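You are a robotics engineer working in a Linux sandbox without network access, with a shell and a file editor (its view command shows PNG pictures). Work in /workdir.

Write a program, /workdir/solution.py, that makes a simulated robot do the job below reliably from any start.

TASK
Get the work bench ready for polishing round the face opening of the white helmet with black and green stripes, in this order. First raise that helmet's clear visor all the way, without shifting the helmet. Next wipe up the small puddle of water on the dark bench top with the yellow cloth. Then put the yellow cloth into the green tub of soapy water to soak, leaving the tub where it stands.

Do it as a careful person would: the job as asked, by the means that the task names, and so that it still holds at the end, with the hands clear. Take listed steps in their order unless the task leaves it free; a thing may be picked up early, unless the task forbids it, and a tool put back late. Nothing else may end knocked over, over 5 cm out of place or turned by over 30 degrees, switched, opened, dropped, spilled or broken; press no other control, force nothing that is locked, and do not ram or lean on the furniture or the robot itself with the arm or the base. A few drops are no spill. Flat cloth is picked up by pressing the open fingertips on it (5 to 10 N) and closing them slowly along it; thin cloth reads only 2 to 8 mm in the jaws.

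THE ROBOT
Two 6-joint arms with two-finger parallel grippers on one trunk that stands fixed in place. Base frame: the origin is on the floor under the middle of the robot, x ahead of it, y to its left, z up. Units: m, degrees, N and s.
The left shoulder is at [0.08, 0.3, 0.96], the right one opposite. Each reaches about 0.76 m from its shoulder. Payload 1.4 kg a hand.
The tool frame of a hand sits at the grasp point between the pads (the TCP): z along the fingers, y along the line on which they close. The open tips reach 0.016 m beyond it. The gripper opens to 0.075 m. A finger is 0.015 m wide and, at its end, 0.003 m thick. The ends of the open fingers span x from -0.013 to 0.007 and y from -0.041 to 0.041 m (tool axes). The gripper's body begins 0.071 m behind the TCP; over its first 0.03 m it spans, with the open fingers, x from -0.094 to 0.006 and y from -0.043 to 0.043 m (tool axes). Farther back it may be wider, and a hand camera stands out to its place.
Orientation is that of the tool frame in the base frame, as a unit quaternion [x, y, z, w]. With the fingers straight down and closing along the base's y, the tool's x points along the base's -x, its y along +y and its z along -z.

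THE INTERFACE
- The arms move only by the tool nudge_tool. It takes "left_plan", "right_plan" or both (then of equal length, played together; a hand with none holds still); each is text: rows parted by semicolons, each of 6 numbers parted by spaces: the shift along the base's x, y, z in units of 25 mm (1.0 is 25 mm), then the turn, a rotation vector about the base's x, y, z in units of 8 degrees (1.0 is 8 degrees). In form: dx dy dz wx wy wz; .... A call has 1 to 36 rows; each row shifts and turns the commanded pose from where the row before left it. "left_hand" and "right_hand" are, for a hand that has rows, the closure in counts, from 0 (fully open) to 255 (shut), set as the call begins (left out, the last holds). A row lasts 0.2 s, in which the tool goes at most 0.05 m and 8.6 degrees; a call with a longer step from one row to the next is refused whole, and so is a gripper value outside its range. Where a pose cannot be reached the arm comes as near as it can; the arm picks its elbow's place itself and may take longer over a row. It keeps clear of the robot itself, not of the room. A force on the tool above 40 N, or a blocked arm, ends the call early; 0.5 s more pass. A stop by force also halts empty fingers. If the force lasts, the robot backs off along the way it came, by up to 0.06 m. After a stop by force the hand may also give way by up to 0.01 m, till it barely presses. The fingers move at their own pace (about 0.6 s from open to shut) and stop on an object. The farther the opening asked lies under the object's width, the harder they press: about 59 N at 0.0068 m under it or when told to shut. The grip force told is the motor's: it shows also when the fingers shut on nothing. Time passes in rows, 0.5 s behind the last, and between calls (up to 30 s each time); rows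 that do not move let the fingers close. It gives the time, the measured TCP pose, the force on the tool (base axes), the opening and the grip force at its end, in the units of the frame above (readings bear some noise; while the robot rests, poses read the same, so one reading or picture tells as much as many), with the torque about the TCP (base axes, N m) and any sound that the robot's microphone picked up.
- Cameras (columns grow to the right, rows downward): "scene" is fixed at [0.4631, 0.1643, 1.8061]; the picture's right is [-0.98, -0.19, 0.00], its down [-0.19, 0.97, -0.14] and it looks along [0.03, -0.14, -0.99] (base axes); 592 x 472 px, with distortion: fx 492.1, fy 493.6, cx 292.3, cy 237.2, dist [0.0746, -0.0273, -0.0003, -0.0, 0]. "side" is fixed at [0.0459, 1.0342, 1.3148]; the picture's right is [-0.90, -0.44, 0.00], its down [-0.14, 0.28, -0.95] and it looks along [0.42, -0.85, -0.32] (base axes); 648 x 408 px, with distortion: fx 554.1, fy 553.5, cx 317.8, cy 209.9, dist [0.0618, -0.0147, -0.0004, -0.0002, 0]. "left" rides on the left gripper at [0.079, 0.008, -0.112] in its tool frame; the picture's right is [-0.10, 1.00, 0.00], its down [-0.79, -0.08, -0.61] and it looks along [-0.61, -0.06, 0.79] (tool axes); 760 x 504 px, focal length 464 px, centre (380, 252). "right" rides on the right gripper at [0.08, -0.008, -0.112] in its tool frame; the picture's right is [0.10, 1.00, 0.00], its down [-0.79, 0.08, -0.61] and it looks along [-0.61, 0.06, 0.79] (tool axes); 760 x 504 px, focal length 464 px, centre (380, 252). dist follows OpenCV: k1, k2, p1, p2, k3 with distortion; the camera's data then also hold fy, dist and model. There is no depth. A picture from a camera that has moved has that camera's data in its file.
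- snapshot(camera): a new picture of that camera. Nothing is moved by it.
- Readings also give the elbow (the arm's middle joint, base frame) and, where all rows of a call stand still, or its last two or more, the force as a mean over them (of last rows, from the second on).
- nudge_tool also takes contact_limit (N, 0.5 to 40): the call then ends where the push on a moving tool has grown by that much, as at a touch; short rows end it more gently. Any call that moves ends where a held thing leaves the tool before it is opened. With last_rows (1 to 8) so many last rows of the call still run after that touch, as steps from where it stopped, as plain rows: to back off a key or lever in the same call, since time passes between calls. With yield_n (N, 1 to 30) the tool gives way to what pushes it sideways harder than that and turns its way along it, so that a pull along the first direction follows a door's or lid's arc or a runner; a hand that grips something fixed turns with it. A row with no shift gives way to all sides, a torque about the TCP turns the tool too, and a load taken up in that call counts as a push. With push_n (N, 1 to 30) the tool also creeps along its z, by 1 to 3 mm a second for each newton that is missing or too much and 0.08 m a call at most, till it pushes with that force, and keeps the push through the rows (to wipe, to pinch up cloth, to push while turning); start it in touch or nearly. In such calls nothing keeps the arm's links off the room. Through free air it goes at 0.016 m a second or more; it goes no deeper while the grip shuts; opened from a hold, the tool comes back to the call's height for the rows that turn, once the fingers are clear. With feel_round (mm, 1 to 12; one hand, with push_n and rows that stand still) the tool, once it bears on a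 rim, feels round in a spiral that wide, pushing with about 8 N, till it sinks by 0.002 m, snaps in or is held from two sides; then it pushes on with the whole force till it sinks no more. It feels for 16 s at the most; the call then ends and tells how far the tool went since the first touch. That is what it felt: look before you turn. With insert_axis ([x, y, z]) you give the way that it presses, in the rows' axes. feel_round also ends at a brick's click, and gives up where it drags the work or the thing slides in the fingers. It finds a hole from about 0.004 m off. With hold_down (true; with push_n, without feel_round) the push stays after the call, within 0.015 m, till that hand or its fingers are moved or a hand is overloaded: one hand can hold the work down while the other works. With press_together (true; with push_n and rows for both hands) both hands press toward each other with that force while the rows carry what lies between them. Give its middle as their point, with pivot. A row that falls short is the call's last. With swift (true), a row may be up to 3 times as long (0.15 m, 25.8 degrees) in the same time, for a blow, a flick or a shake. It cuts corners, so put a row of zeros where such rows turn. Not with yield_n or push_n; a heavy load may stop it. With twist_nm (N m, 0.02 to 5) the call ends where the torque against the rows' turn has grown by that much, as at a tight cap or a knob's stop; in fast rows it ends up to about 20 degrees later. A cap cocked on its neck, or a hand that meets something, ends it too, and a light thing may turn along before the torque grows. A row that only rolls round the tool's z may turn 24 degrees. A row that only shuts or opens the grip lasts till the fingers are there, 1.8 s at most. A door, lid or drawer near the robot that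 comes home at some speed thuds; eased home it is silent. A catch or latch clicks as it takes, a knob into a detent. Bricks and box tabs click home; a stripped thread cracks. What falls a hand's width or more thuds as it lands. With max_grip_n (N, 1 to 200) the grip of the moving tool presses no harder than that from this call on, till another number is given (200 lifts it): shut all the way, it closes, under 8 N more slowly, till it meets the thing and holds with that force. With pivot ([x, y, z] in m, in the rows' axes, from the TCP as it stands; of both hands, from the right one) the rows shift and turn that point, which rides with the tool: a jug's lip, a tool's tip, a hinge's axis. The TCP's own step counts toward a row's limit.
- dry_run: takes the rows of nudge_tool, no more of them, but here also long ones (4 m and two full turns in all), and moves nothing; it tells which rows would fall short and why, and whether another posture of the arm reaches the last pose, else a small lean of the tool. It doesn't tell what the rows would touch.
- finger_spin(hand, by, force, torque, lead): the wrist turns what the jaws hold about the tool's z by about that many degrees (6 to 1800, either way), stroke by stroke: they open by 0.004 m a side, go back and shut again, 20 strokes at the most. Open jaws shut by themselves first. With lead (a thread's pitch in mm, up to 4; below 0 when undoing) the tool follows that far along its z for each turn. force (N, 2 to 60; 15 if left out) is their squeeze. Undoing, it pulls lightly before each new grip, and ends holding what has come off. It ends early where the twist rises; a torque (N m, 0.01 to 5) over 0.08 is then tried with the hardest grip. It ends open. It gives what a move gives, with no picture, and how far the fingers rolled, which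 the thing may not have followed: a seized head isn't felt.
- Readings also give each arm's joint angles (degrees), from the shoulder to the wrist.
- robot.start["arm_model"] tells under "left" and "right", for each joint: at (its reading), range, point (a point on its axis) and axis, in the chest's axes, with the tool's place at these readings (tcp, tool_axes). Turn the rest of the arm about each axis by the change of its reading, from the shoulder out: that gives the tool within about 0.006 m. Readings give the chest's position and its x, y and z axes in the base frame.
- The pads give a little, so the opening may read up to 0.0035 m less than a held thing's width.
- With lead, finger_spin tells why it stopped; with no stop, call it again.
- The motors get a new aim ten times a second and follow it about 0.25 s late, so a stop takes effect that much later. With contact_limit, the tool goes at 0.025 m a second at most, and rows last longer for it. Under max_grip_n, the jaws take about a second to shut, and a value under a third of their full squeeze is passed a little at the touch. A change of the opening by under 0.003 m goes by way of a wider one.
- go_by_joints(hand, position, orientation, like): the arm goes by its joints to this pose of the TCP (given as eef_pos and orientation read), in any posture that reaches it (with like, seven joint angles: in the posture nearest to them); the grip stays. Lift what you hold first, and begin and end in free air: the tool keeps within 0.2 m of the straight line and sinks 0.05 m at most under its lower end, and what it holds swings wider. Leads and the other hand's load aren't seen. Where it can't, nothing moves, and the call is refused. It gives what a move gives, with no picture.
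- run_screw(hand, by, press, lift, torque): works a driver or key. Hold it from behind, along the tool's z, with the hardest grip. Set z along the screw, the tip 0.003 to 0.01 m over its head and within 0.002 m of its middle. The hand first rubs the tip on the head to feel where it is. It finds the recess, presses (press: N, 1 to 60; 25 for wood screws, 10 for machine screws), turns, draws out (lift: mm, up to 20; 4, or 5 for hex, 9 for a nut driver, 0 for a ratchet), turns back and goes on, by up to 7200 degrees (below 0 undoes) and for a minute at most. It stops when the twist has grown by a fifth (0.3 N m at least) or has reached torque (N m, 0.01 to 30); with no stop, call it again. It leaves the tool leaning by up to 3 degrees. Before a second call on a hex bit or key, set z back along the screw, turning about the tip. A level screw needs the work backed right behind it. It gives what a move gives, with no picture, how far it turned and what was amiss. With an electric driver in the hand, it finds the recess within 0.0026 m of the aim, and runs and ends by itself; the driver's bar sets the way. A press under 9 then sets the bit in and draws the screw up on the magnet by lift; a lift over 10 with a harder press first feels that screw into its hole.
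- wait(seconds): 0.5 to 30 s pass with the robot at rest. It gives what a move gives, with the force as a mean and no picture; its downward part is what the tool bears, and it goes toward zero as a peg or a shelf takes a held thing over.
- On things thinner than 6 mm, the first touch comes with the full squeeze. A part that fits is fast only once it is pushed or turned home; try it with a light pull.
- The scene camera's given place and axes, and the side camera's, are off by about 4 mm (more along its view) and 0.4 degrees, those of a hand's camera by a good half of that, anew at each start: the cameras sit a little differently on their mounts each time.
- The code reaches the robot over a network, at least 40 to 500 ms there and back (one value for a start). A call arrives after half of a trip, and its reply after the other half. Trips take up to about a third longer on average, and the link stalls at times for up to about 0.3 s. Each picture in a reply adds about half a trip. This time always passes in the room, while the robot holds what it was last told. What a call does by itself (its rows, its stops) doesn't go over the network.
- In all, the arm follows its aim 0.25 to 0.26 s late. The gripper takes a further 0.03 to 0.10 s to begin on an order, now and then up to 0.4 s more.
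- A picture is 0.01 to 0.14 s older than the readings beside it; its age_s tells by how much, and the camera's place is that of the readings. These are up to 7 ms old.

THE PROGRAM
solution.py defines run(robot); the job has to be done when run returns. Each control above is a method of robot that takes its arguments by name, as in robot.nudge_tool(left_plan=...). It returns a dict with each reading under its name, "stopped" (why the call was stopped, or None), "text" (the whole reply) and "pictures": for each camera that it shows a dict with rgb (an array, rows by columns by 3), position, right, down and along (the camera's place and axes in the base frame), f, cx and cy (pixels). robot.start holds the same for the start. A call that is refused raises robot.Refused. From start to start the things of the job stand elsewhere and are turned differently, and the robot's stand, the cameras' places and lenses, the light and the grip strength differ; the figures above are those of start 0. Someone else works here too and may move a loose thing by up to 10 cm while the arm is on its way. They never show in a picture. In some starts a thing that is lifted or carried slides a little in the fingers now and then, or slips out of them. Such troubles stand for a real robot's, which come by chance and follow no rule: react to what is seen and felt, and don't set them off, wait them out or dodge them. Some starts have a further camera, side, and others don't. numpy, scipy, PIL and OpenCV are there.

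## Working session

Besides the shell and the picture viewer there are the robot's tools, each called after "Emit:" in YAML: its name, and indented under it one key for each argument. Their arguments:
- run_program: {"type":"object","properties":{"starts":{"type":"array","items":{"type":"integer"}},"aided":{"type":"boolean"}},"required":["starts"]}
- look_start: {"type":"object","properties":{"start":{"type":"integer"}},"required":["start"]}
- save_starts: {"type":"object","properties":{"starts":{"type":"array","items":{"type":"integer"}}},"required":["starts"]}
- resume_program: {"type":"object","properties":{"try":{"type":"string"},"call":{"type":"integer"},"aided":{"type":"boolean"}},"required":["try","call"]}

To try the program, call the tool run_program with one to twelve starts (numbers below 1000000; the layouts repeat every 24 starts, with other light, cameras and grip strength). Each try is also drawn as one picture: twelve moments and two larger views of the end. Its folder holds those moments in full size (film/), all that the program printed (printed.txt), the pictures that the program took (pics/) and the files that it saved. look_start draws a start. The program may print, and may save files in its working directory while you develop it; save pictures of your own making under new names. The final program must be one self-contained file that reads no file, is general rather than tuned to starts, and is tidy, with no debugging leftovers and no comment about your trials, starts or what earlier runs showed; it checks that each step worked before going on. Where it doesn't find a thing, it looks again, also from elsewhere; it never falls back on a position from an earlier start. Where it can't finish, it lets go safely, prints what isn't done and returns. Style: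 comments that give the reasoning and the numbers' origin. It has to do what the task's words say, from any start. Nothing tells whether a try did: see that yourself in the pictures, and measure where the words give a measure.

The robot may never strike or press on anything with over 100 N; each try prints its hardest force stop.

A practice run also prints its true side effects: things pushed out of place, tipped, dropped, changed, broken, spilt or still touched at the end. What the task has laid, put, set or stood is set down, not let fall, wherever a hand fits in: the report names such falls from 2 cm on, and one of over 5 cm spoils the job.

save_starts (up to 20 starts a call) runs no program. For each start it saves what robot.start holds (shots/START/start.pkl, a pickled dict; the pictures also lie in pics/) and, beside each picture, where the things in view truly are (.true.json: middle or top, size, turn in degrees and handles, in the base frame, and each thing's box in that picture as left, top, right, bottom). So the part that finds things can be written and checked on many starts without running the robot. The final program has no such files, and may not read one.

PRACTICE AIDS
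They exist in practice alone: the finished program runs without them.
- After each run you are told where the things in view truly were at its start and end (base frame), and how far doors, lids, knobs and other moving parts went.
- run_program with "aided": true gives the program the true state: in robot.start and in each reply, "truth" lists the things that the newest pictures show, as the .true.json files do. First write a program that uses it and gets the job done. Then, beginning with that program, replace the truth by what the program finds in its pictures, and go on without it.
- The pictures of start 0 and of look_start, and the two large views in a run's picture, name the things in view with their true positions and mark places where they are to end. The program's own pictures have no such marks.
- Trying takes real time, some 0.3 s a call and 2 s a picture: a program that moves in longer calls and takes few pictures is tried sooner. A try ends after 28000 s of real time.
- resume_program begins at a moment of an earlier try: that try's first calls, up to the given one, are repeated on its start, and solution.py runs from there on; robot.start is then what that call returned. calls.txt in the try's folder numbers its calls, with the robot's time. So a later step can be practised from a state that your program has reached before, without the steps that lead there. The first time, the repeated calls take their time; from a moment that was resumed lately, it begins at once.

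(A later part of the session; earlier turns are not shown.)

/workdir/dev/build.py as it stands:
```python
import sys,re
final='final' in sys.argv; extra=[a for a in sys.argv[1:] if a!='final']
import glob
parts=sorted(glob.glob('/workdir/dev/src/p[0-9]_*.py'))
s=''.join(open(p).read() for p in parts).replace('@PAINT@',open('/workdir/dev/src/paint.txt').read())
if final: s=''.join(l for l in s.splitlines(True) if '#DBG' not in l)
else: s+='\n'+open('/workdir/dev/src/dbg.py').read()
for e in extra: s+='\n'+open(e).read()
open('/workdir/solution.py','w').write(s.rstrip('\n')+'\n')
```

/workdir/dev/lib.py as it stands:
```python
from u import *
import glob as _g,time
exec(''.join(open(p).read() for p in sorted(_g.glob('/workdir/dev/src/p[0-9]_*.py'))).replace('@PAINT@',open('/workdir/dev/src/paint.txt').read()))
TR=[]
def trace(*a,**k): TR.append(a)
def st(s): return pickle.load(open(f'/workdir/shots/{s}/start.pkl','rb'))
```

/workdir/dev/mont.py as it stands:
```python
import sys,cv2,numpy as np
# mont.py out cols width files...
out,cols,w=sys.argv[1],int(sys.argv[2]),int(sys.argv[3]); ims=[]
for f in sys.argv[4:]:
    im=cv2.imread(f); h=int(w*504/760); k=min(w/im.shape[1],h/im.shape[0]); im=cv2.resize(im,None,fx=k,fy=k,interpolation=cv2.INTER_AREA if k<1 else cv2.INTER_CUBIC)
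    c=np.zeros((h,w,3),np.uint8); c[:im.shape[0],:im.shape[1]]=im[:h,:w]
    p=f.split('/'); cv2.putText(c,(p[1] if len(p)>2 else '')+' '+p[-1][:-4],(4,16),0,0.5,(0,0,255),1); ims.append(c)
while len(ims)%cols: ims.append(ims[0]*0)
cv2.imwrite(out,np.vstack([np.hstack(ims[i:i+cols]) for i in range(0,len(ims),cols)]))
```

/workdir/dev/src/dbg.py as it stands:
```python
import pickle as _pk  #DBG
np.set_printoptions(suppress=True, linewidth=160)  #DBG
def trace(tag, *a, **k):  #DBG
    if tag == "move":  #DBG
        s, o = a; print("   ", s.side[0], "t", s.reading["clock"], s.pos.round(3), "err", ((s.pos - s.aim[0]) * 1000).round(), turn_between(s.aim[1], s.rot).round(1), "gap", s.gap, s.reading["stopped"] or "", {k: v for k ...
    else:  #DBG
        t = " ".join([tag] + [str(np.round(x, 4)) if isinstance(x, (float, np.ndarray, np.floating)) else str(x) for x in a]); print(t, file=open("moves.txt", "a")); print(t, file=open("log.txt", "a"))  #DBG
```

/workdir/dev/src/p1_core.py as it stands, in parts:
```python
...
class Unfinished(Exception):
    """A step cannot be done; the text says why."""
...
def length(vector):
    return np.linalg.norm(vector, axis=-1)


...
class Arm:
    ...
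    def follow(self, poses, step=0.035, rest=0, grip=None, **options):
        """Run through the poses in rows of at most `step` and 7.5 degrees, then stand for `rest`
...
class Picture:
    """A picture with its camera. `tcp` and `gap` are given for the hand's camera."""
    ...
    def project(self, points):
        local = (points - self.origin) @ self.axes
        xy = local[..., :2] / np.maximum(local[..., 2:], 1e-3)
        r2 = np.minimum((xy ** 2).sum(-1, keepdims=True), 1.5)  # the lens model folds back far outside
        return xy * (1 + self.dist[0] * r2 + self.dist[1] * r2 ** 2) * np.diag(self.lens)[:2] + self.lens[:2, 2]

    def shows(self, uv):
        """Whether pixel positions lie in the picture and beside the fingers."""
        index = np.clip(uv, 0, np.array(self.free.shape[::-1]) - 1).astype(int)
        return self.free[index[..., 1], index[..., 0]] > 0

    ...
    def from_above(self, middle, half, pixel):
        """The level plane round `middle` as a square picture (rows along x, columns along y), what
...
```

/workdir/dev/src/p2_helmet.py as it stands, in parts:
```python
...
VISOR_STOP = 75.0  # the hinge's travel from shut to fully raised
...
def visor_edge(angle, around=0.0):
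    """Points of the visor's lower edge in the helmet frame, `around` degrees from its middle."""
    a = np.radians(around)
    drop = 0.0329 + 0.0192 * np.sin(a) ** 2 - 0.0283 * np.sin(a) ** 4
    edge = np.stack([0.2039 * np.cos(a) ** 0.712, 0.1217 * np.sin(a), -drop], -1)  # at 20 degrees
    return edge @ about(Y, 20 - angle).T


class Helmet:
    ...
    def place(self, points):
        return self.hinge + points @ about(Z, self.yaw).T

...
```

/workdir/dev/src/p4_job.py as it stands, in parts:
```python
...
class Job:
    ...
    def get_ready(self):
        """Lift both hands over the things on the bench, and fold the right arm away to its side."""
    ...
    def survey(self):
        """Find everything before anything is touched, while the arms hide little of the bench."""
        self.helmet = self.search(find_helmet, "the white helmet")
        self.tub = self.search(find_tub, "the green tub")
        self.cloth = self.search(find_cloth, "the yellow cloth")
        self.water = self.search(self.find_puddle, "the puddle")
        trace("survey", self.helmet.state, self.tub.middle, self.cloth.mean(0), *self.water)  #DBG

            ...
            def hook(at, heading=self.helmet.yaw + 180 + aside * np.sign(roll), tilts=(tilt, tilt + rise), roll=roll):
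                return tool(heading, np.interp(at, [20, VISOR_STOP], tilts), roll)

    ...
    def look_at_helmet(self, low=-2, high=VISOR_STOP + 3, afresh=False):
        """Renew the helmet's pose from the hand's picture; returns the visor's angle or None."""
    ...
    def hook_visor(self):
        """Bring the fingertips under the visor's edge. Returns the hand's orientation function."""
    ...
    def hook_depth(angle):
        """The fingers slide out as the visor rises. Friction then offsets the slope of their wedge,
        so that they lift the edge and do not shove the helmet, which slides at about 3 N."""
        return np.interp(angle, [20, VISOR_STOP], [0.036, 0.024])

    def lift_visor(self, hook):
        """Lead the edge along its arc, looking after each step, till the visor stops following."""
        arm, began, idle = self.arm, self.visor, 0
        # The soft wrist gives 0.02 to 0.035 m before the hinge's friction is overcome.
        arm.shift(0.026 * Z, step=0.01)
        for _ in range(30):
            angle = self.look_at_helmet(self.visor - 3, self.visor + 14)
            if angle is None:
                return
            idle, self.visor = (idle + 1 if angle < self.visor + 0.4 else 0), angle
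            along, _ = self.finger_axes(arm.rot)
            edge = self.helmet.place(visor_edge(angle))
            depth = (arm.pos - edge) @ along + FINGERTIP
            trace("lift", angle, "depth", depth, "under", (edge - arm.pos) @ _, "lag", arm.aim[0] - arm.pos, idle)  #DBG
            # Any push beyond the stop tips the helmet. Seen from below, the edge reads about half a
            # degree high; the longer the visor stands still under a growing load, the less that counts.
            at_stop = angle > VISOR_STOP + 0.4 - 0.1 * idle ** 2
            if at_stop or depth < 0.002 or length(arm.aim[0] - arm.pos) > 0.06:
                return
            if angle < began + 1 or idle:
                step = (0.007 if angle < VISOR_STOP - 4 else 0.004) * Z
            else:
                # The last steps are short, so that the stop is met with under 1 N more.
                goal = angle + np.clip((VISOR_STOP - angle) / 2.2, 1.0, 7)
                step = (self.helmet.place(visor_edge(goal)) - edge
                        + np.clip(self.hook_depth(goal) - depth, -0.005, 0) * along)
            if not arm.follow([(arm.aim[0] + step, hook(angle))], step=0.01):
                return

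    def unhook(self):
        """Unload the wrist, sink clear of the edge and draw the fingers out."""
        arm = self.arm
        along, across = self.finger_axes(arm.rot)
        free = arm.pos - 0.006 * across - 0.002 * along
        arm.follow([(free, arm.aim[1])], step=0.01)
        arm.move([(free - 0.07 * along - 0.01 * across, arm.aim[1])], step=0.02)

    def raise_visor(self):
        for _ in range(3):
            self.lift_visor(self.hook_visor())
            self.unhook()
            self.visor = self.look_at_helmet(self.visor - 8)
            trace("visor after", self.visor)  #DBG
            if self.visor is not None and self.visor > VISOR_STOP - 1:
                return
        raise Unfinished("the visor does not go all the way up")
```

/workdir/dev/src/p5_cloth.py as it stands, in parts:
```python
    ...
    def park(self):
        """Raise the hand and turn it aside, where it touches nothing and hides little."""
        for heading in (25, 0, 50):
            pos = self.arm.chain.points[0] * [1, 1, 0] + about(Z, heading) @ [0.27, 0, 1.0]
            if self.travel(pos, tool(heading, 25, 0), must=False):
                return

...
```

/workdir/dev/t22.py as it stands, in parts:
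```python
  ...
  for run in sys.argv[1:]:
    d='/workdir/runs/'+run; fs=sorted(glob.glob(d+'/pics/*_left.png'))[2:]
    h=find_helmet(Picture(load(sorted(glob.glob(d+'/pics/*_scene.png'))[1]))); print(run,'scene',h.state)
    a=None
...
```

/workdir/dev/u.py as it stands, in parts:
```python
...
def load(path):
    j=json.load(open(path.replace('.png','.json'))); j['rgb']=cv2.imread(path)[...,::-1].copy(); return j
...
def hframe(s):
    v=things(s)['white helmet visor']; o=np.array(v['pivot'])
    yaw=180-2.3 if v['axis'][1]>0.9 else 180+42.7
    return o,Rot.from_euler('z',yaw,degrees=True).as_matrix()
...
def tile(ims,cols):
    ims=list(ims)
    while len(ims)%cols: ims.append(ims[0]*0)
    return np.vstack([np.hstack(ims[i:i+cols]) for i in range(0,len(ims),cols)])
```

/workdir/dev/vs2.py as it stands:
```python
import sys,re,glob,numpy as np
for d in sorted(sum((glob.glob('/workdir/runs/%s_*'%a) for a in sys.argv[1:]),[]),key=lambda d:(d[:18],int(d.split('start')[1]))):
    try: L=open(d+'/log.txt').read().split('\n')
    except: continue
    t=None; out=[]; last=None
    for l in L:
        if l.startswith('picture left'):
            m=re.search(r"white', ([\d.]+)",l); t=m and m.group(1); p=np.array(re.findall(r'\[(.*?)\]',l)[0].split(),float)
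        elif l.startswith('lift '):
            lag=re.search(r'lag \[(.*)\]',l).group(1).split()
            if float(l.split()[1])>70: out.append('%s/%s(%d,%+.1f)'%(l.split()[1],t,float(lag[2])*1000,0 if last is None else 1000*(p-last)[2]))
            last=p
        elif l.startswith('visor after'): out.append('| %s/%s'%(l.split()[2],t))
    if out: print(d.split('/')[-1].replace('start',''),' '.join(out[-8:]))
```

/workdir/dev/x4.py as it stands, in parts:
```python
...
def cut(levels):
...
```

```bash
cd /workdir/dev; cp -r src src_v1; python - <<'EOF'
p='/workdir/dev/src/p4_job.py'
s=open(p).read()
old=s[s.index("            if angle < began + 1 or idle:"):s.index("            if not arm.follow([(arm.aim[0] + step, hook(angle))]")]
new='''            if angle < VISOR_STOP - 8 and (idle or angle < began + 1):
                step = 0.007 * Z  # take up more load; near the top that would end in a jerk
            else:
                # The last steps are short, so that the stop is met with under 1 N more.
                goal = angle + np.clip((VISOR_STOP - angle) / 2.2, 1.0, 7)
                step = (self.helmet.place(visor_edge(goal)) - edge
                        + np.clip(self.hook_depth(goal) - depth, -0.005, 0) * along)
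'''
s=s.replace(old,new)
old=s[s.index("    def raise_visor(self):"):]
new='''    def raise_visor(self):
        # With the fingers drawn out, the edge reads 0.5 to 1.5 degrees high. A low reading is put
        # down to the camera only when lifting again does not better it.
        for least in VISOR_STOP + np.array([0.2, -0.3, -1]):
            self.lift_visor(self.hook_visor())
            self.unhook()
            self.visor = self.look_at_helmet(self.visor - 8)
            trace("visor after", self.visor)  #DBG
            if self.visor is not None and self.visor > least:
                return
        raise Unfinished("the visor does not go all the way up")
'''
s=s.replace(old,new)
open(p,'w').write(s)
EOF
cat > x7.py <<'EOF'
def run(robot):
    job = Job(robot); job.get_ready(); job.survey(); job.raise_visor(); job.park()
EOF
python build.py x7.py
```

```text
(no output)
```

Emit:
run_program:
  starts: [63,32,15,8,68,31]
  aided: true

```text
start 63: the program ran to its end; ended at 53 s after 48 calls; force stops 0; side effects: none; picture: runs/028_start63/film.png
truly, at the start (base frame, m): white helmet visor middle [0.794, 0.115, 0.887], turned to 19.8 degrees (shut 0.0, open 75.0); yellow polishing cloth middle [0.513, 0.243, 0.753]; green tub middle [0.378, -0.109, 0.814], turned 98.0 degrees; grey helmet visor middle [0.638, 0.493, 0.86], turned to -0.0 degrees (shut 0.0, open 75.0); grey buffing cloth middle [0.717, -0.204, 0.759]; paper cup middle [0.747, 0.299, 0.781], turned -68.0 degrees; chin strap ring middle [0.701, 0.445, 0.755], turned -90.0 degrees; orange applicator sponge middle [0.662, 0.058, 0.762]; grey helmet middle [0.638, 0.579, 0.879], turned 0.0 degrees; tissue scrap middle [0.774, 0.342, 0.754]; black and yellow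 helmet middle [0.478, -0.459, 0.483], turned 180.0 degrees; yellow glue pack middle [0.831, -0.192, 0.881], turned -88.0 degrees; black and yellow helmet visor middle [0.478, -0.365, 0.453], turned to -0.0 degrees (shut 0.0, open 75.0)
truly, at the end (base frame, m): white helmet visor middle [0.849, 0.112, 0.971], turned to 74.9 degrees (shut 0.0, open 75.0); yellow polishing cloth middle [0.513, 0.243, 0.753]; green tub middle [0.378, -0.109, 0.814], turned 98.0 degrees; grey helmet visor middle [0.638, 0.493, 0.86], turned to -0.0 degrees (shut 0.0, open 75.0); grey helmet middle [0.638, 0.579, 0.879], turned 0.0 degrees
truly, parts that move: white helmet visor turns from 0 (shut) to 75 (open) degrees: 19.8 at the start, 19.8 to 74.9 on the way, 74.9 at the end; grey helmet visor turns from 0 (shut) to 75 (open) degrees: -0 at the start, -0 to -0 on the way, -0 at the end; black and yellow helmet visor turns from 0 (shut) to 75 (open) degrees: -0 at the start, -0 to -0 on the way, -0 at the end; white helmet left vent slider slides from 0 (shut) to 9 (open) mm: -0 at the start, -0 to -0 on the way, -0 at the end; spray button slides from 0 (shut) to 5 (open) mm: -0 at the start, -0 to -0 on the way, -0 at the end

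start 32: the program ran to its end; ended at 52 s after 48 calls; force stops 0; side effects: none; picture: runs/028_start32/film.png
truly, at the start (base frame, m): white helmet visor middle [0.744, 0.065, 0.887], turned to 19.8 degrees (shut 0.0, open 75.0); yellow polishing cloth middle [0.463, 0.193, 0.753]; green tub middle [0.388, -0.17, 0.814], turned -175.0 degrees; grey helmet visor middle [0.588, 0.443, 0.86], turned to -0.0 degrees (shut 0.0, open 75.0); chin strap ring middle [0.651, 0.395, 0.755], turned -90.0 degrees; grey helmet middle [0.588, 0.529, 0.879], turned 0.0 degrees; paper cup middle [0.697, 0.249, 0.781], turned -68.0 degrees; tissue scrap middle [0.724, 0.292, 0.754]; grey helmet right vent slider middle [0.534, 0.631, 0.957], slid to -0.0 (shut 0.0, open 0.009); grey buffing cloth middle [0.667, -0.254, 0.759]; orange applicator sponge middle [0.612, 0.008, 0.762]; red helmet chin strap middle [0.779, 0.481, 0.761]
truly, at the end (base frame, m): white helmet visor middle [0.799, 0.062, 0.971], turned to 74.9 degrees (shut 0.0, open 75.0); yellow polishing cloth middle [0.463, 0.193, 0.753]; green tub middle [0.388, -0.17, 0.814], turned -175.0 degrees; grey helmet right vent slider middle [0.534, 0.631, 0.957], slid to -0.0 (shut 0.0, open 0.009); grey helmet visor middle [0.588, 0.443, 0.86], turned to -0.0 degrees (shut 0.0, open 75.0); grey helmet middle [0.588, 0.529, 0.879], turned 0.0 degrees; chin strap ring middle [0.651, 0.395, 0.755], turned -90.0 degrees
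truly, parts that move: white helmet visor turns from 0 (shut) to 75 (open) degrees: 19.8 at the start, 19.8 to 74.9 on the way, 74.9 at the end; grey helmet visor turns from 0 (shut) to 75 (open) degrees: -0 at the start, -0 to -0 on the way, -0 at the end; grey helmet right vent slider slides from 0 (shut) to 9 (open) mm: -0 at the start, -0 to -0 on the way, -0 at the end; white helmet left vent slider slides from 0 (shut) to 9 (open) mm: -0 at the start, -0 to -0 on the way, -0 at the end; spray button slides from 0 (shut) to 5 (open) mm: -0 at the start, -0 to -0 on the way, -0 at the end

start 15: the program ran to its end; ended at 50 s after 50 calls; force stops 0; side effects: none; picture: runs/028_start15/film.png
truly, at the start (base frame, m): white helmet visor middle [0.794, 0.115, 0.887], turned to 19.8 degrees (shut 0.0, open 75.0); yellow polishing cloth middle [0.513, 0.243, 0.753]; green tub middle [0.378, -0.109, 0.814], turned 98.0 degrees; grey helmet visor middle [0.638, 0.493, 0.86], turned to -0.0 degrees (shut 0.0, open 75.0); grey buffing cloth middle [0.717, -0.204, 0.759]; paper cup middle [0.747, 0.299, 0.781], turned -68.0 degrees; chin strap ring middle [0.701, 0.445, 0.755], turned -90.0 degrees; orange applicator sponge middle [0.662, 0.058, 0.762]; grey helmet middle [0.638, 0.579, 0.879], turned 0.0 degrees; tissue scrap middle [0.774, 0.342, 0.754]; grey helmet right vent slider middle [0.584, 0.681, 0.957], slid to -0.0 (shut 0.0, open 0.009); black and yellow helmet middle [0.478, -0.459, 0.483], turned 180.0 degrees; yellow glue pack middle [0.831, -0.192, 0.881], turned -88.0 degrees; black and yellow helmet visor middle [0.478, -0.365, 0.453], turned to -0.0 degrees (shut 0.0, open 75.0)
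truly, at the end (base frame, m): white helmet visor middle [0.849, 0.112, 0.971], turned to 74.8 degrees (shut 0.0, open 75.0); yellow polishing cloth middle [0.513, 0.243, 0.753]; green tub middle [0.378, -0.109, 0.814], turned 98.0 degrees; grey helmet visor middle [0.638, 0.493, 0.86], turned to -0.0 degrees (shut 0.0, open 75.0); grey helmet right vent slider middle [0.584, 0.681, 0.957], slid to -0.0 (shut 0.0, open 0.009); grey helmet middle [0.638, 0.579, 0.879], turned 0.0 degrees
truly, parts that move: white helmet visor turns from 0 (shut) to 75 (open) degrees: 19.8 at the start, 19.8 to 74.8 on the way, 74.8 at the end; grey helmet visor turns from 0 (shut) to 75 (open) degrees: -0 at the start, -0 to -0 on the way, -0 at the end; grey helmet right vent slider slides from 0 (shut) to 9 (open) mm: -0 at the start, -0 to -0 on the way, -0 at the end; black and yellow helmet visor turns from 0 (shut) to 75 (open) degrees: -0 at the start, -0 to -0 on the way, -0 at the end; white helmet right vent slider slides from 0 (shut) to 9 (open) mm: -0 at the start, -0 to -0 on the way, -0 at the end; white helmet left vent slider slides from 0 (shut) to 9 (open) mm: -0 at the start, -0 to -0 on the way, 0 at the end; spray button slides from 0 (shut) to 5 (open) mm: -0 at the start, -0 to -0 on the way, -0 at the end

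start 8: the program ran to its end; ended at 52 s after 48 calls; force stops 0; side effects: none; picture: runs/028_start8/film.png
truly, at the start (base frame, m): white helmet visor middle [0.744, 0.065, 0.887], turned to 19.8 degrees (shut 0.0, open 75.0); yellow polishing cloth middle [0.463, 0.193, 0.753]; green tub middle [0.388, -0.17, 0.814], turned -175.0 degrees; grey helmet visor middle [0.588, 0.443, 0.86], turned to -0.0 degrees (shut 0.0, open 75.0); chin strap ring middle [0.651, 0.395, 0.755], turned -90.0 degrees; grey helmet middle [0.588, 0.529, 0.879], turned 0.0 degrees; paper cup middle [0.697, 0.249, 0.781], turned -68.0 degrees; tissue scrap middle [0.724, 0.292, 0.754]; orange applicator sponge middle [0.612, 0.008, 0.762]; grey buffing cloth middle [0.667, -0.254, 0.759]; red helmet chin strap middle [0.779, 0.481, 0.761]
truly, at the end (base frame, m): white helmet visor middle [0.799, 0.062, 0.971], turned to 75.0 degrees (shut 0.0, open 75.0); yellow polishing cloth middle [0.463, 0.193, 0.753]; green tub middle [0.388, -0.17, 0.814], turned -175.0 degrees; grey helmet visor middle [0.588, 0.443, 0.86], turned to -0.0 degrees (shut 0.0, open 75.0); grey helmet middle [0.588, 0.529, 0.879], turned 0.0 degrees; chin strap ring middle [0.651, 0.395, 0.755], turned -90.0 degrees
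truly, parts that move: white helmet visor turns from 0 (shut) to 75 (open) degrees: 19.8 at the start, 19.8 to 75 on the way, 75 at the end; grey helmet visor turns from 0 (shut) to 75 (open) degrees: -0 at the start, -0 to -0 on the way, -0 at the end; white helmet right vent slider slides from 0 (shut) to 9 (open) mm: -0 at the start, -0 to -0 on the way, 0 at the end; white helmet left vent slider slides from 0 (shut) to 9 (open) mm: -0 at the start, -0 to -0 on the way, 0 at the end; spray button slides from 0 (shut) to 5 (open) mm: -0 at the start, -0 to -0 on the way, -0 at the end

start 68: the program ran to its end; ended at 68 s after 50 calls; force stops 0; side effects: none; picture: runs/028_start68/film.png
truly, at the start (base frame, m): white helmet visor middle [0.794, 0.065, 0.887], turned to 19.8 degrees (shut 0.0, open 75.0); yellow polishing cloth middle [0.513, 0.193, 0.753]; green tub middle [0.338, -0.115, 0.814], turned 0.0 degrees; grey helmet visor middle [0.638, 0.443, 0.86], turned to -0.0 degrees (shut 0.0, open 75.0); grey helmet middle [0.638, 0.529, 0.879], turned 0.0 degrees; grey buffing cloth middle [0.717, -0.254, 0.759]; chin strap ring middle [0.701, 0.395, 0.755], turned -90.0 degrees; paper cup middle [0.747, 0.249, 0.781], turned -68.0 degrees; grey helmet right vent slider middle [0.584, 0.631, 0.957], slid to -0.0 (shut 0.0, open 0.009); tissue scrap middle [0.774, 0.292, 0.754]; orange applicator sponge middle [0.662, 0.008, 0.762]; yellow glue pack middle [0.831, -0.242, 0.881], turned -88.0 degrees; grey helmet left vent slider middle [0.692, 0.631, 0.957], slid to -0.0 (shut 0.0, open 0.009)
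truly, at the end (base frame, m): white helmet visor middle [0.85, 0.062, 0.971], turned to 75.0 degrees (shut 0.0, open 75.0); yellow polishing cloth middle [0.513, 0.193, 0.753]; green tub middle [0.338, -0.115, 0.814], turned 0.0 degrees; grey helmet right vent slider middle [0.584, 0.631, 0.957], slid to -0.0 (shut 0.0, open 0.009); grey helmet visor middle [0.638, 0.443, 0.86], turned to -0.0 degrees (shut 0.0, open 75.0); grey helmet middle [0.638, 0.529, 0.879], turned 0.0 degrees; grey helmet left vent slider middle [0.692, 0.631, 0.957], slid to -0.0 (shut 0.0, open 0.009)
truly, parts that move: white helmet visor turns from 0 (shut) to 75 (open) degrees: 19.8 at the start, 19.8 to 75 on the way, 75 at the end; grey helmet visor turns from 0 (shut) to 75 (open) degrees: -0 at the start, -0 to -0 on the way, -0 at the end; grey helmet right vent slider slides from 0 (shut) to 9 (open) mm: -0 at the start, -0 to -0 on the way, -0 at the end; grey helmet left vent slider slides from 0 (shut) to 9 (open) mm: -0 at the start, -0 to -0 on the way, -0 at the end; white helmet right vent slider slides from 0 (shut) to 9 (open) mm: -0 at the start, -0 to -0 on the way, -0 at the end; white helmet left vent slider slides from 0 (shut) to 9 (open) mm: -0 at the start, -0 to -0 on the way, -0 at the end; spray button slides from 0 (shut) to 5 (open) mm: -0 at the start, -0 to -0 on the way, -0 at the end

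start 31: the program ran to its end; ended at 45 s after 48 calls; force stops 0; side effects: none; picture: runs/028_start31/film.png
truly, at the start (base frame, m): white helmet visor middle [0.744, 0.115, 0.887], turned to 19.8 degrees (shut 0.0, open 75.0); yellow polishing cloth middle [0.463, 0.243, 0.753]; green tub middle [0.363, -0.162, 0.814], turned 28.0 degrees; grey helmet visor middle [0.588, 0.493, 0.86], turned to -0.0 degrees (shut 0.0, open 75.0); paper cup middle [0.697, 0.299, 0.781], turned -68.0 degrees; chin strap ring middle [0.651, 0.445, 0.755], turned -90.0 degrees; orange applicator sponge middle [0.612, 0.058, 0.762]; grey helmet middle [0.588, 0.579, 0.879], turned 0.0 degrees; grey buffing cloth middle [0.667, -0.204, 0.759]
truly, at the end (base frame, m): white helmet visor middle [0.799, 0.112, 0.971], turned to 74.9 degrees (shut 0.0, open 75.0); yellow polishing cloth middle [0.463, 0.243, 0.753]; green tub middle [0.363, -0.162, 0.814], turned 28.0 degrees; grey helmet visor middle [0.588, 0.493, 0.86], turned to -0.0 degrees (shut 0.0, open 75.0); grey helmet middle [0.588, 0.579, 0.879], turned 0.0 degrees; chin strap ring middle [0.651, 0.445, 0.755], turned -90.0 degrees
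truly, parts that move: white helmet visor turns from 0 (shut) to 75 (open) degrees: 19.8 at the start, 19.8 to 74.9 on the way, 74.9 at the end; grey helmet visor turns from 0 (shut) to 75 (open) degrees: -0 at the start, -0 to -0 on the way, -0 at the end; white helmet right vent slider slides from 0 (shut) to 9 (open) mm: -0 at the start, -0 to -0 on the way, -0 at the end; white helmet left vent slider slides from 0 (shut) to 9 (open) mm: -0 at the start, -0 to -0 on the way, 0 at the end; spray button slides from 0 (shut) to 5 (open) mm: -0 at the start, -0 to -0 on the way, -0 at the end
```

```bash
cd /workdir/dev; python vs2.py 028; cat > insp2.py <<'EOF'
# puddle before (first close look) and after (last close look) for runs without a log
import sys,glob,json,cv2,numpy as np
from lib import *
tiles=[]
for d in sorted(sum((glob.glob('/workdir/runs/%s_*'%a) for a in sys.argv[1:]),[]),key=lambda d:(d[:18],int(d.split('start')[1]))):
    s=int(d.split('start')[1])%24; o,R=hframe(s); place=o+R@[.469,.031,-.126]
    good=[]
    for f in sorted(glob.glob(d+'/pics/*_left.png'))[1:]:
        p=Picture(load(f)); 
        if p.axes[2,2]<-0.55 and 0.9<p.origin[2]<1.04 and length((p.origin-place)[:2])<0.23 and p.shows(p.project(place)): good.append((f,p))
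    n=lambda f:int(f[-12:-9])
    sc=[n(f.replace('_scene','_left')) for f in sorted(glob.glob(d+'/pics/*_scene.png'))]
    first=good[0]; wipe=[k for k in sc if k>n(first[0])+30][0]; after=[g for g in good if n(g[0])>wipe]
    for f,p in [first]+after[:1]:
        v,_,_=p.from_above(place,0.065,0.00065); g=np.log(v.mean(2).clip(0)+8); g=g-cv2.GaussianBlur(np.minimum(g,np.median(g)+0.5),(0,0),45)
        t=cv2.cvtColor(np.clip(128+g*330,0,255).astype(np.uint8),cv2.COLOR_GRAY2BGR); cv2.putText(t,d.split('/')[-1][4:]+' '+f[-12:-9],(2,12),0,0.42,(0,0,255),1); tiles.append(t)
    print(d[-12:],[n(g[0]) for g in good],wipe)
cv2.imwrite('z.png',tile(tiles,8))
EOF
python insp2.py 027
```

```text
028_8 74.2/73.6(12,+22.7) 74.6/73.9(13,+0.8) 75.8/75.0(13,+3.2) | 76.6/75.0
028_15 70.9/70.5(22,+8.9) 75.2/74.4(14,+13.1) 75.6/74.7(15,+0.9) | 76.1/74.8
028_31 71.9/71.6(14,+23.2) 73.4/73.1(14,+3.8) 75.1/74.5(12,+4.1) 75.5/74.9(14,+1.1) | 76.2/74.9
028_32 73.7/73.0(14,+22.5) 74.4/73.7(15,+2.0) 75.5/74.8(14,+3.0) | 76.4/74.9
028_63 74.8/74.0(10,+34.1) 75.0/74.2(13,+0.2) 75.8/74.8(13,+1.8) | 76.4/74.9
028_68 72.8/71.8(17,+13.2) 73.4/72.3(19,+0.6) 74.6/73.4(18,+3.3) 76.2/74.9(17,+3.7) | 76.9/75.0
/027_start48 [10, 107] 72
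/027_start49 [10, 107] 71
/027_start50 [10, 106] 73
/027_start51 [10, 104] 71
/027_start53 [10, 111] 76
/027_start54 [10, 109] 78
/027_start63 [10, 115] 81
/027_start67 [10, 104] 74
/027_start68 [10, 108] 76
/027_start69 [10, 106] 72
```

View /workdir/dev/z.png

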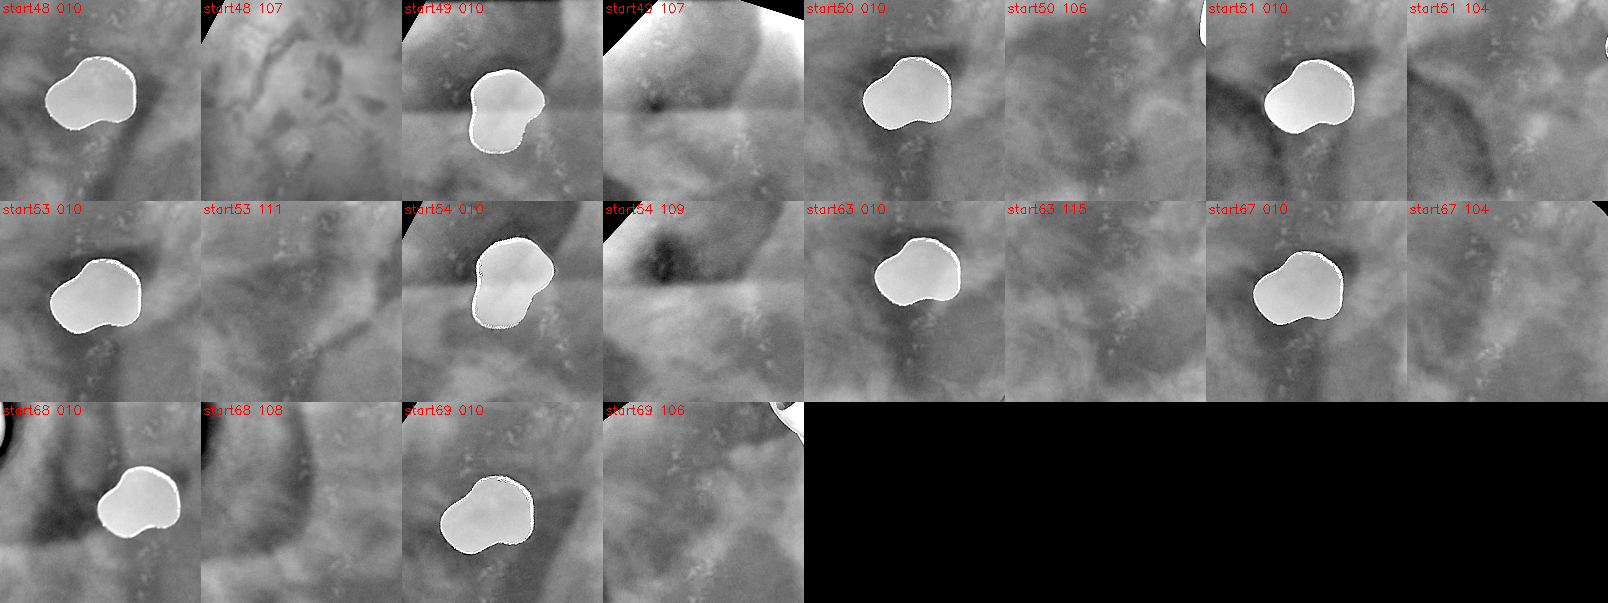

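```bash
cd /workdir; python dev/mont.py dev/z.png 2 760 runs/027_start48/pics/{010,107}_left.png runs/027_start54/pics/{010,109}_left.png
```

```text
(no output)
```

View /workdir/dev/z.png

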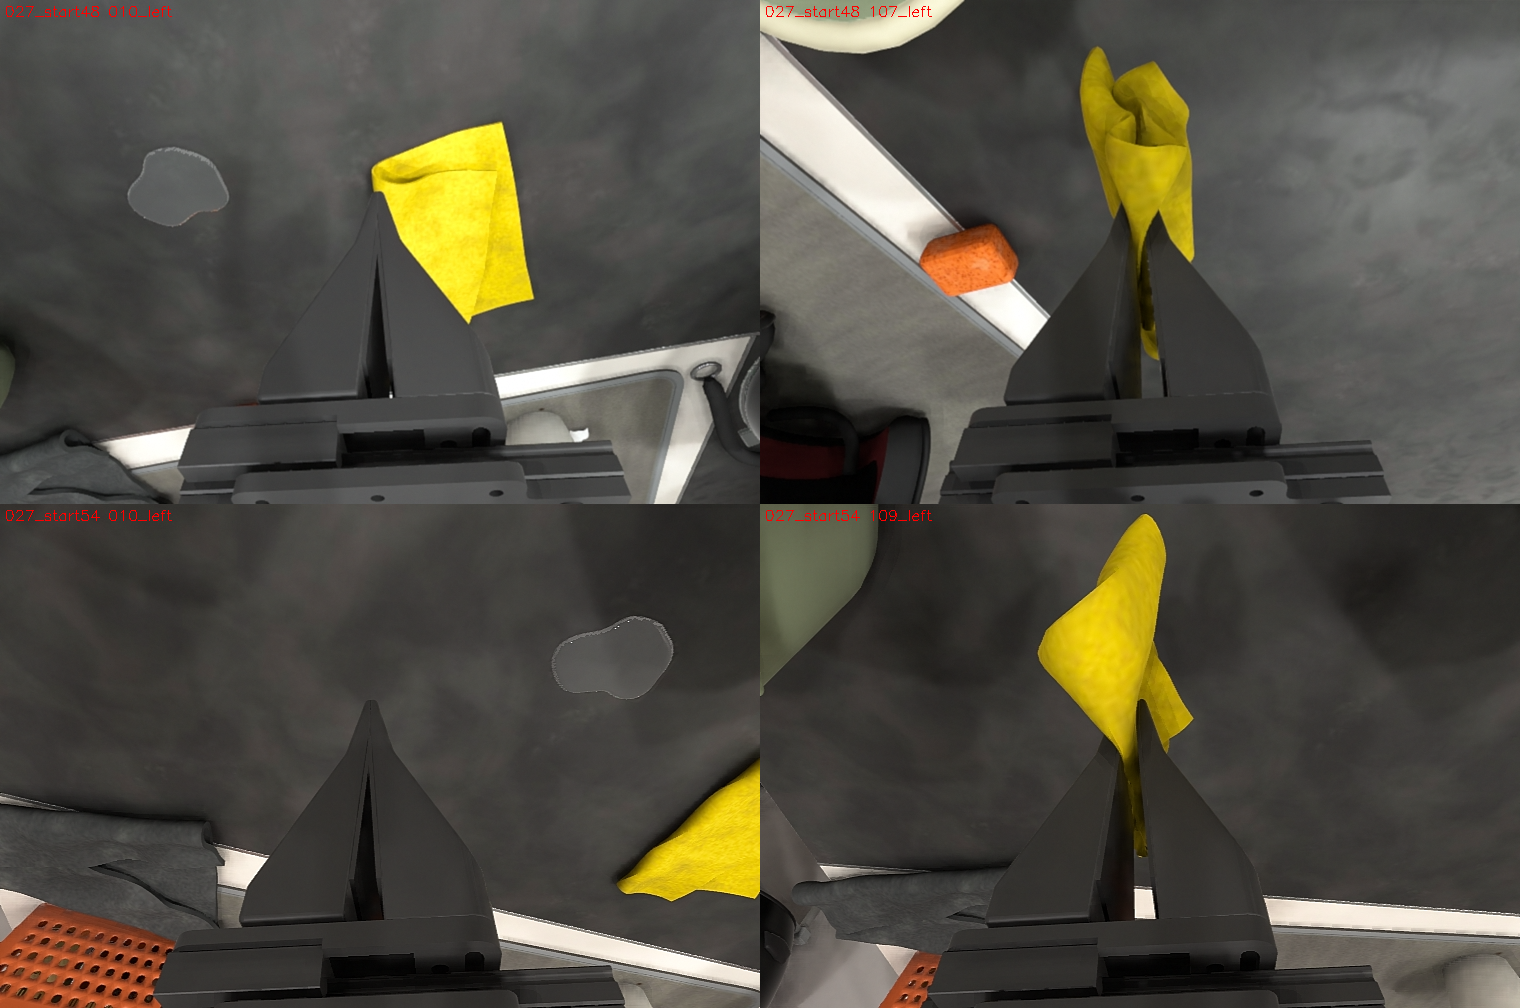

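```bash
cd /workdir/dev; python - <<'EOF'
s=open('x4.py').read()
s=s[:s.index('def run(robot):\n    truth')]+'''def run(robot):
    truth = {t["name"]: t for t in robot.start["truth"]}
    key = tuple(truth["green tub"]["centre"][:2])
    cut({(0.475, -0.095): [72], (0.391, -0.137): [68], (0.305, 0.107): [72.5], (0.338, -0.115): [69, 73]}[key])
    job = Job(robot); job.get_ready(); job.survey(); job.raise_visor(); job.park()
'''
open('x8.py','w').write(s)
EOF
python build.py x8.py
```

```text
(no output)
```

Emit:
run_program:
  starts: [48,50,49,68]
  aided: true

```text
start 48: the program ran to its end; ended at 68 s after 54 calls; force stops 0; side effects: none; picture: runs/029_start48/film.png
truly, at the start (base frame, m): white helmet visor middle [0.794, 0.165, 0.887], turned to 19.8 degrees (shut 0.0, open 75.0); yellow polishing cloth middle [0.513, 0.293, 0.753]; green tub middle [0.475, -0.095, 0.814], turned -67.0 degrees; grey helmet visor middle [0.638, 0.543, 0.86], turned to -0.0 degrees (shut 0.0, open 75.0); orange applicator sponge middle [0.662, 0.108, 0.762]; paper cup middle [0.747, 0.349, 0.781], turned -68.0 degrees; grey buffing cloth middle [0.717, -0.154, 0.759]; chin strap ring middle [0.701, 0.495, 0.755], turned -90.0 degrees; tissue scrap middle [0.774, 0.392, 0.754]; black and yellow helmet middle [0.478, -0.409, 0.483], turned 180.0 degrees; grey helmet middle [0.638, 0.629, 0.879], turned 0.0 degrees; matt black helmet middle [0.67, -0.627, 0.764], turned 0.0 degrees; black and yellow helmet visor middle [0.478, -0.315, 0.453], turned to -0.0 degrees (shut 0.0, open 75.0)
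truly, at the end (base frame, m): white helmet visor middle [0.849, 0.162, 0.971], turned to 75.0 degrees (shut 0.0, open 75.0); yellow polishing cloth middle [0.513, 0.293, 0.753]; green tub middle [0.475, -0.095, 0.814], turned -67.0 degrees; grey helmet visor middle [0.638, 0.543, 0.86], turned to -0.0 degrees (shut 0.0, open 75.0); grey helmet middle [0.638, 0.629, 0.879], turned 0.0 degrees
truly, parts that move: white helmet visor turns from 0 (shut) to 75 (open) degrees: 19.8 at the start, 19.8 to 75 on the way, 75 at the end; grey helmet visor turns from 0 (shut) to 75 (open) degrees: -0 at the start, -0 to -0 on the way, -0 at the end; black and yellow helmet visor turns from 0 (shut) to 75 (open) degrees: -0 at the start, -0 to -0 on the way, -0 at the end; spray button slides from 0 (shut) to 5 (open) mm: -0 at the start, -0 to -0 on the way, -0 at the end; white helmet left vent slider slides from 0 (shut) to 9 (open) mm: -0 at the start, -0 to -0 on the way, -0 at the end
INJECTED cut at 74.30000000000054

start 50: the program ran to its end; ended at 85 s after 62 calls; force stops 0; side effects: none; picture: runs/029_start50/film.png
truly, at the start (base frame, m): white helmet visor middle [0.794, 0.115, 0.887], turned to 19.8 degrees (shut 0.0, open 75.0); yellow polishing cloth middle [0.513, 0.243, 0.753]; green tub middle [0.391, -0.137, 0.814], turned 153.0 degrees; grey helmet visor middle [0.638, 0.493, 0.86], turned to -0.0 degrees (shut 0.0, open 75.0); grey buffing cloth middle [0.717, -0.204, 0.759]; chin strap ring middle [0.701, 0.445, 0.755], turned -90.0 degrees; paper cup middle [0.747, 0.299, 0.781], turned -68.0 degrees; orange applicator sponge middle [0.662, 0.058, 0.762]; grey helmet middle [0.638, 0.579, 0.879], turned 0.0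 degrees; black and yellow helmet middle [0.478, -0.459, 0.483], turned 180.0 degrees; yellow glue pack middle [0.831, -0.192, 0.881], turned -88.0 degrees; black and yellow helmet visor middle [0.478, -0.365, 0.453], turned to -0.0 degrees (shut 0.0, open 75.0)
truly, at the end (base frame, m): white helmet visor middle [0.849, 0.112, 0.971], turned to 74.9 degrees (shut 0.0, open 75.0); yellow polishing cloth middle [0.513, 0.243, 0.753]; green tub middle [0.391, -0.137, 0.814], turned 153.0 degrees; grey helmet visor middle [0.638, 0.493, 0.86], turned to -0.0 degrees (shut 0.0, open 75.0); grey helmet middle [0.638, 0.579, 0.879], turned 0.0 degrees
truly, parts that move: white helmet visor turns from 0 (shut) to 75 (open) degrees: 19.8 at the start, 19.8 to 74.9 on the way, 74.9 at the end; grey helmet visor turns from 0 (shut) to 75 (open) degrees: -0 at the start, -0 to -0 on the way, -0 at the end; black and yellow helmet visor turns from 0 (shut) to 75 (open) degrees: -0 at the start, -0 to -0 on the way, -0 at the end; white helmet right vent slider slides from 0 (shut) to 9 (open) mm: -0 at the start, -0 to -0 on the way, -0 at the end; white helmet left vent slider slides from 0 (shut) to 9 (open) mm: -0 at the start, -0 to -0 on the way, -0 at the end; spray button slides from 0 (shut) to 5 (open) mm: -0 at the start, -0 to -0 on the way, -0 at the end
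INJECTED cut at 70.50000000000081

start 49: the program ran to its end; ended at 71 s after 52 calls; force stops 0; side effects: none; picture: runs/029_start49/film.png
truly, at the start (base frame, m): white helmet visor middle [0.48, 0.642, 0.887], turned to 19.8 degrees (shut 0.0, open 75.0); yellow polishing cloth middle [0.191, 0.535, 0.753]; green tub middle [0.305, 0.107, 0.814], turned 94.0 degrees; paper cup middle [0.317, 0.74, 0.781], turned -23.0 degrees; grey helmet visor middle [0.103, 0.8, 0.86], turned to -0.0 degrees (shut 0.0, open 75.0); chin strap ring middle [0.181, 0.811, 0.755], turned -45.0 degrees; tissue scrap middle [0.305, 0.789, 0.754]; orange applicator sponge middle [0.427, 0.509, 0.762]; grey helmet middle [0.042, 0.86, 0.879], turned 45.0 degrees; grey work mat middle [0.508, 0.731, 0.751]; red helmet chin strap middle [0.211, 0.962, 0.761]; white helmet middle [0.56, 0.716, 0.881], turned -47.0 degrees; red helmet visor middle [0.268, 1.044, 0.935], turned to 39.6 degrees (shut 0.0, open 75.0)
truly, at the end (base frame, m): white helmet visor middle [0.521, 0.68, 0.971], turned to 75.0 degrees (shut 0.0, open 75.0); yellow polishing cloth middle [0.191, 0.535, 0.753]; green tub middle [0.305, 0.107, 0.814], turned 94.0 degrees; orange applicator sponge middle [0.427, 0.509, 0.762]; paper cup middle [0.317, 0.74, 0.781], turned -23.0 degrees; grey buffing cloth middle [0.651, 0.363, 0.759]; yellow glue pack middle [0.724, 0.451, 0.881], turned -43.0 degrees; white helmet middle [0.56, 0.716, 0.881], turned -48.0 degrees; white helmet left vent slider middle [0.636, 0.703, 0.996], slid to -0.0 (shut 0.0, open 0.009)
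truly, parts that move: white helmet visor turns from 0 (shut) to 75 (open) degrees: 19.8 at the start, 19.8 to 75 on the way, 75 at the end; grey helmet visor turns from 0 (shut) to 75 (open) degrees: -0 at the start, -0 to -0 on the way, -0 at the end; red helmet visor turns from 0 (shut) to 75 (open) degrees: 39.6 at the start, 39.6 to 39.6 on the way, 39.6 at the end; white helmet left vent slider slides from 0 (shut) to 9 (open) mm: -0 at the start, -0 to -0 on the way, -0 at the end; spray button slides from 0 (shut) to 5 (open) mm: -0 at the start, -0 to -0 on the way, -0 at the end
INJECTED cut at 73.30000000000085

start 68: the program ran to its end; ended at 80 s after 58 calls; force stops 0; side effects: none; picture: runs/029_start68/film.png
truly, at the start (base frame, m): white helmet visor middle [0.794, 0.065, 0.887], turned to 19.8 degrees (shut 0.0, open 75.0); yellow polishing cloth middle [0.513, 0.193, 0.753]; green tub middle [0.338, -0.115, 0.814], turned 0.0 degrees; grey helmet visor middle [0.638, 0.443, 0.86], turned to -0.0 degrees (shut 0.0, open 75.0); grey helmet middle [0.638, 0.529, 0.879], turned 0.0 degrees; grey buffing cloth middle [0.717, -0.254, 0.759]; chin strap ring middle [0.701, 0.395, 0.755], turned -90.0 degrees; paper cup middle [0.747, 0.249, 0.781], turned -68.0 degrees; grey helmet right vent slider middle [0.584, 0.631, 0.957], slid to -0.0 (shut 0.0, open 0.009); tissue scrap middle [0.774, 0.292, 0.754]; orange applicator sponge middle [0.662, 0.008, 0.762]; yellow glue pack middle [0.831, -0.242, 0.881], turned -88.0 degrees; grey helmet left vent slider middle [0.692, 0.631, 0.957], slid to -0.0 (shut 0.0, open 0.009)
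truly, at the end (base frame, m): white helmet visor middle [0.853, 0.063, 0.971], turned to 75.0 degrees (shut 0.0, open 75.0); yellow polishing cloth middle [0.513, 0.193, 0.753]; green tub middle [0.338, -0.115, 0.814], turned 0.0 degrees; grey helmet right vent slider middle [0.584, 0.631, 0.957], slid to -0.0 (shut 0.0, open 0.009); grey helmet visor middle [0.638, 0.443, 0.86], turned to -0.0 degrees (shut 0.0, open 75.0); grey helmet middle [0.638, 0.529, 0.879], turned 0.0 degrees
truly, parts that move: white helmet visor turns from 0 (shut) to 75 (open) degrees: 19.8 at the start, 19.8 to 75 on the way, 75 at the end; grey helmet visor turns from 0 (shut) to 75 (open) degrees: -0 at the start, -0 to -0 on the way, -0 at the end; grey helmet right vent slider slides from 0 (shut) to 9 (open) mm: -0 at the start, -0 to -0 on the way, -0 at the end; grey helmet left vent slider slides from 0 (shut) to 9 (open) mm: -0 at the start, -0 to -0 on the way, -0 at the end; white helmet right vent slider slides from 0 (shut) to 9 (open) mm: -0 at the start, -0 to -0 on the way, -0 at the end; white helmet left vent slider slides from 0 (shut) to 9 (open) mm: -0 at the start, -0 to -0 on the way, -0 at the end; spray button slides from 0 (shut) to 5 (open) mm: -0 at the start, -0 to -0 on the way, -0 at the end
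INJECTED cut at 72.60000000000079
INJECTED cut at 76.8999999999997
```

```bash
cd /workdir/dev; sed -i 's/out\[-8:\]/out[-14:]/' vs2.py; python vs2.py 029
```

```text
029_48 71.4/71.0(12,+7.3) | 75.0/73.7 76.3/75.0(22,-7.9) | 76.8/75.0
029_49 70.1/69.8(18,+16.6) | 74.2/73.3 75.5/75.0(19,+3.4) | 75.9/75.0
029_50 | 71.2/70.2 72.3/71.3(19,-3.9) 72.4/71.4(23,+0.7) 73.2/72.1(22,+4.8) 74.4/73.3(17,+8.7) 74.4/73.4(20,-0.2) 76.0/74.8(17,+6.0) | 76.5/74.9
029_68 | 73.1/71.7 | 77.3/75.0
```

```bash
cd /workdir/dev; python build.py final; cd ..; python -c "import runpy; runpy.run_path('solution.py')"; awk 'length>120{print FNR}' solution.py; grep -n "trace\|DBG\|truth\|open(" solution.py; sed -n '/def lift_visor/,/def downward/p' solution.py; md5sum solution.py
```

```text
    def lift_visor(self, hook):
        """Lead the edge along its arc, looking after each step, till the visor stops following."""
        arm, began, idle = self.arm, self.visor, 0
        # The soft wrist gives 0.02 to 0.035 m before the hinge's friction is overcome.
        arm.shift(0.026 * Z, step=0.01)
        for _ in range(30):
            angle = self.look_at_helmet(self.visor - 3, self.visor + 14)
            if angle is None:
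                return
            idle, self.visor = (idle + 1 if angle < self.visor + 0.4 else 0), angle
            along, _ = self.finger_axes(arm.rot)
            edge = self.helmet.place(visor_edge(angle))
            depth = (arm.pos - edge) @ along + FINGERTIP
            # Any push beyond the stop tips the helmet. Seen from below, the edge reads about half a
            # degree high; the longer the visor stands still under a growing load, the less that counts.
            at_stop = angle > VISOR_STOP + 0.4 - 0.1 * idle ** 2
            if at_stop or depth < 0.002 or length(arm.aim[0] - arm.pos) > 0.06:
                return
            if angle < VISOR_STOP - 8 and (idle or angle < began + 1):
                step = 0.007 * Z  # take up more load; near the top that would end in a jerk
            else:
                # The last steps are short, so that the stop is met with under 1 N more.
                goal = angle + np.clip((VISOR_STOP - angle) / 2.2, 1.0, 7)
                step = (self.helmet.place(visor_edge(goal)) - edge
                        + np.clip(self.hook_depth(goal) - depth, -0.005, 0) * along)
            if not arm.follow([(arm.aim[0] + step, hook(angle))], step=0.01):
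                return

    def unhook(self):
        """Unload the wrist, sink clear of the edge and draw the fingers out."""
        arm = self.arm
        along, across = self.finger_axes(arm.rot)
        free = arm.pos - 0.006 * across - 0.002 * along
        arm.follow([(free, arm.aim[1])], step=0.01)
        arm.move([(free - 0.07 * along - 0.01 * across, arm.aim[1])], step=0.02)

    def raise_visor(self):
        # With the fingers drawn out, the edge reads 0.5 to 1.5 degrees high. A low reading is put
        # down to the camera only when lifting again does not better it.
        for least in VISOR_STOP + np.array([0.2, -0.3, -1]):
            self.lift_visor(self.hook_visor())
            self.unhook()
            self.visor = self.look_at_helmet(self.visor - 8)
            if self.visor is not None and self.visor > least:
                return
        raise Unfinished("the visor does not go all the way up")
    # ------------------------------------------------------------------ the cloth

    def downward(self, place):
8ef08d273d9a0041b00161a9655124a8  solution.py
```

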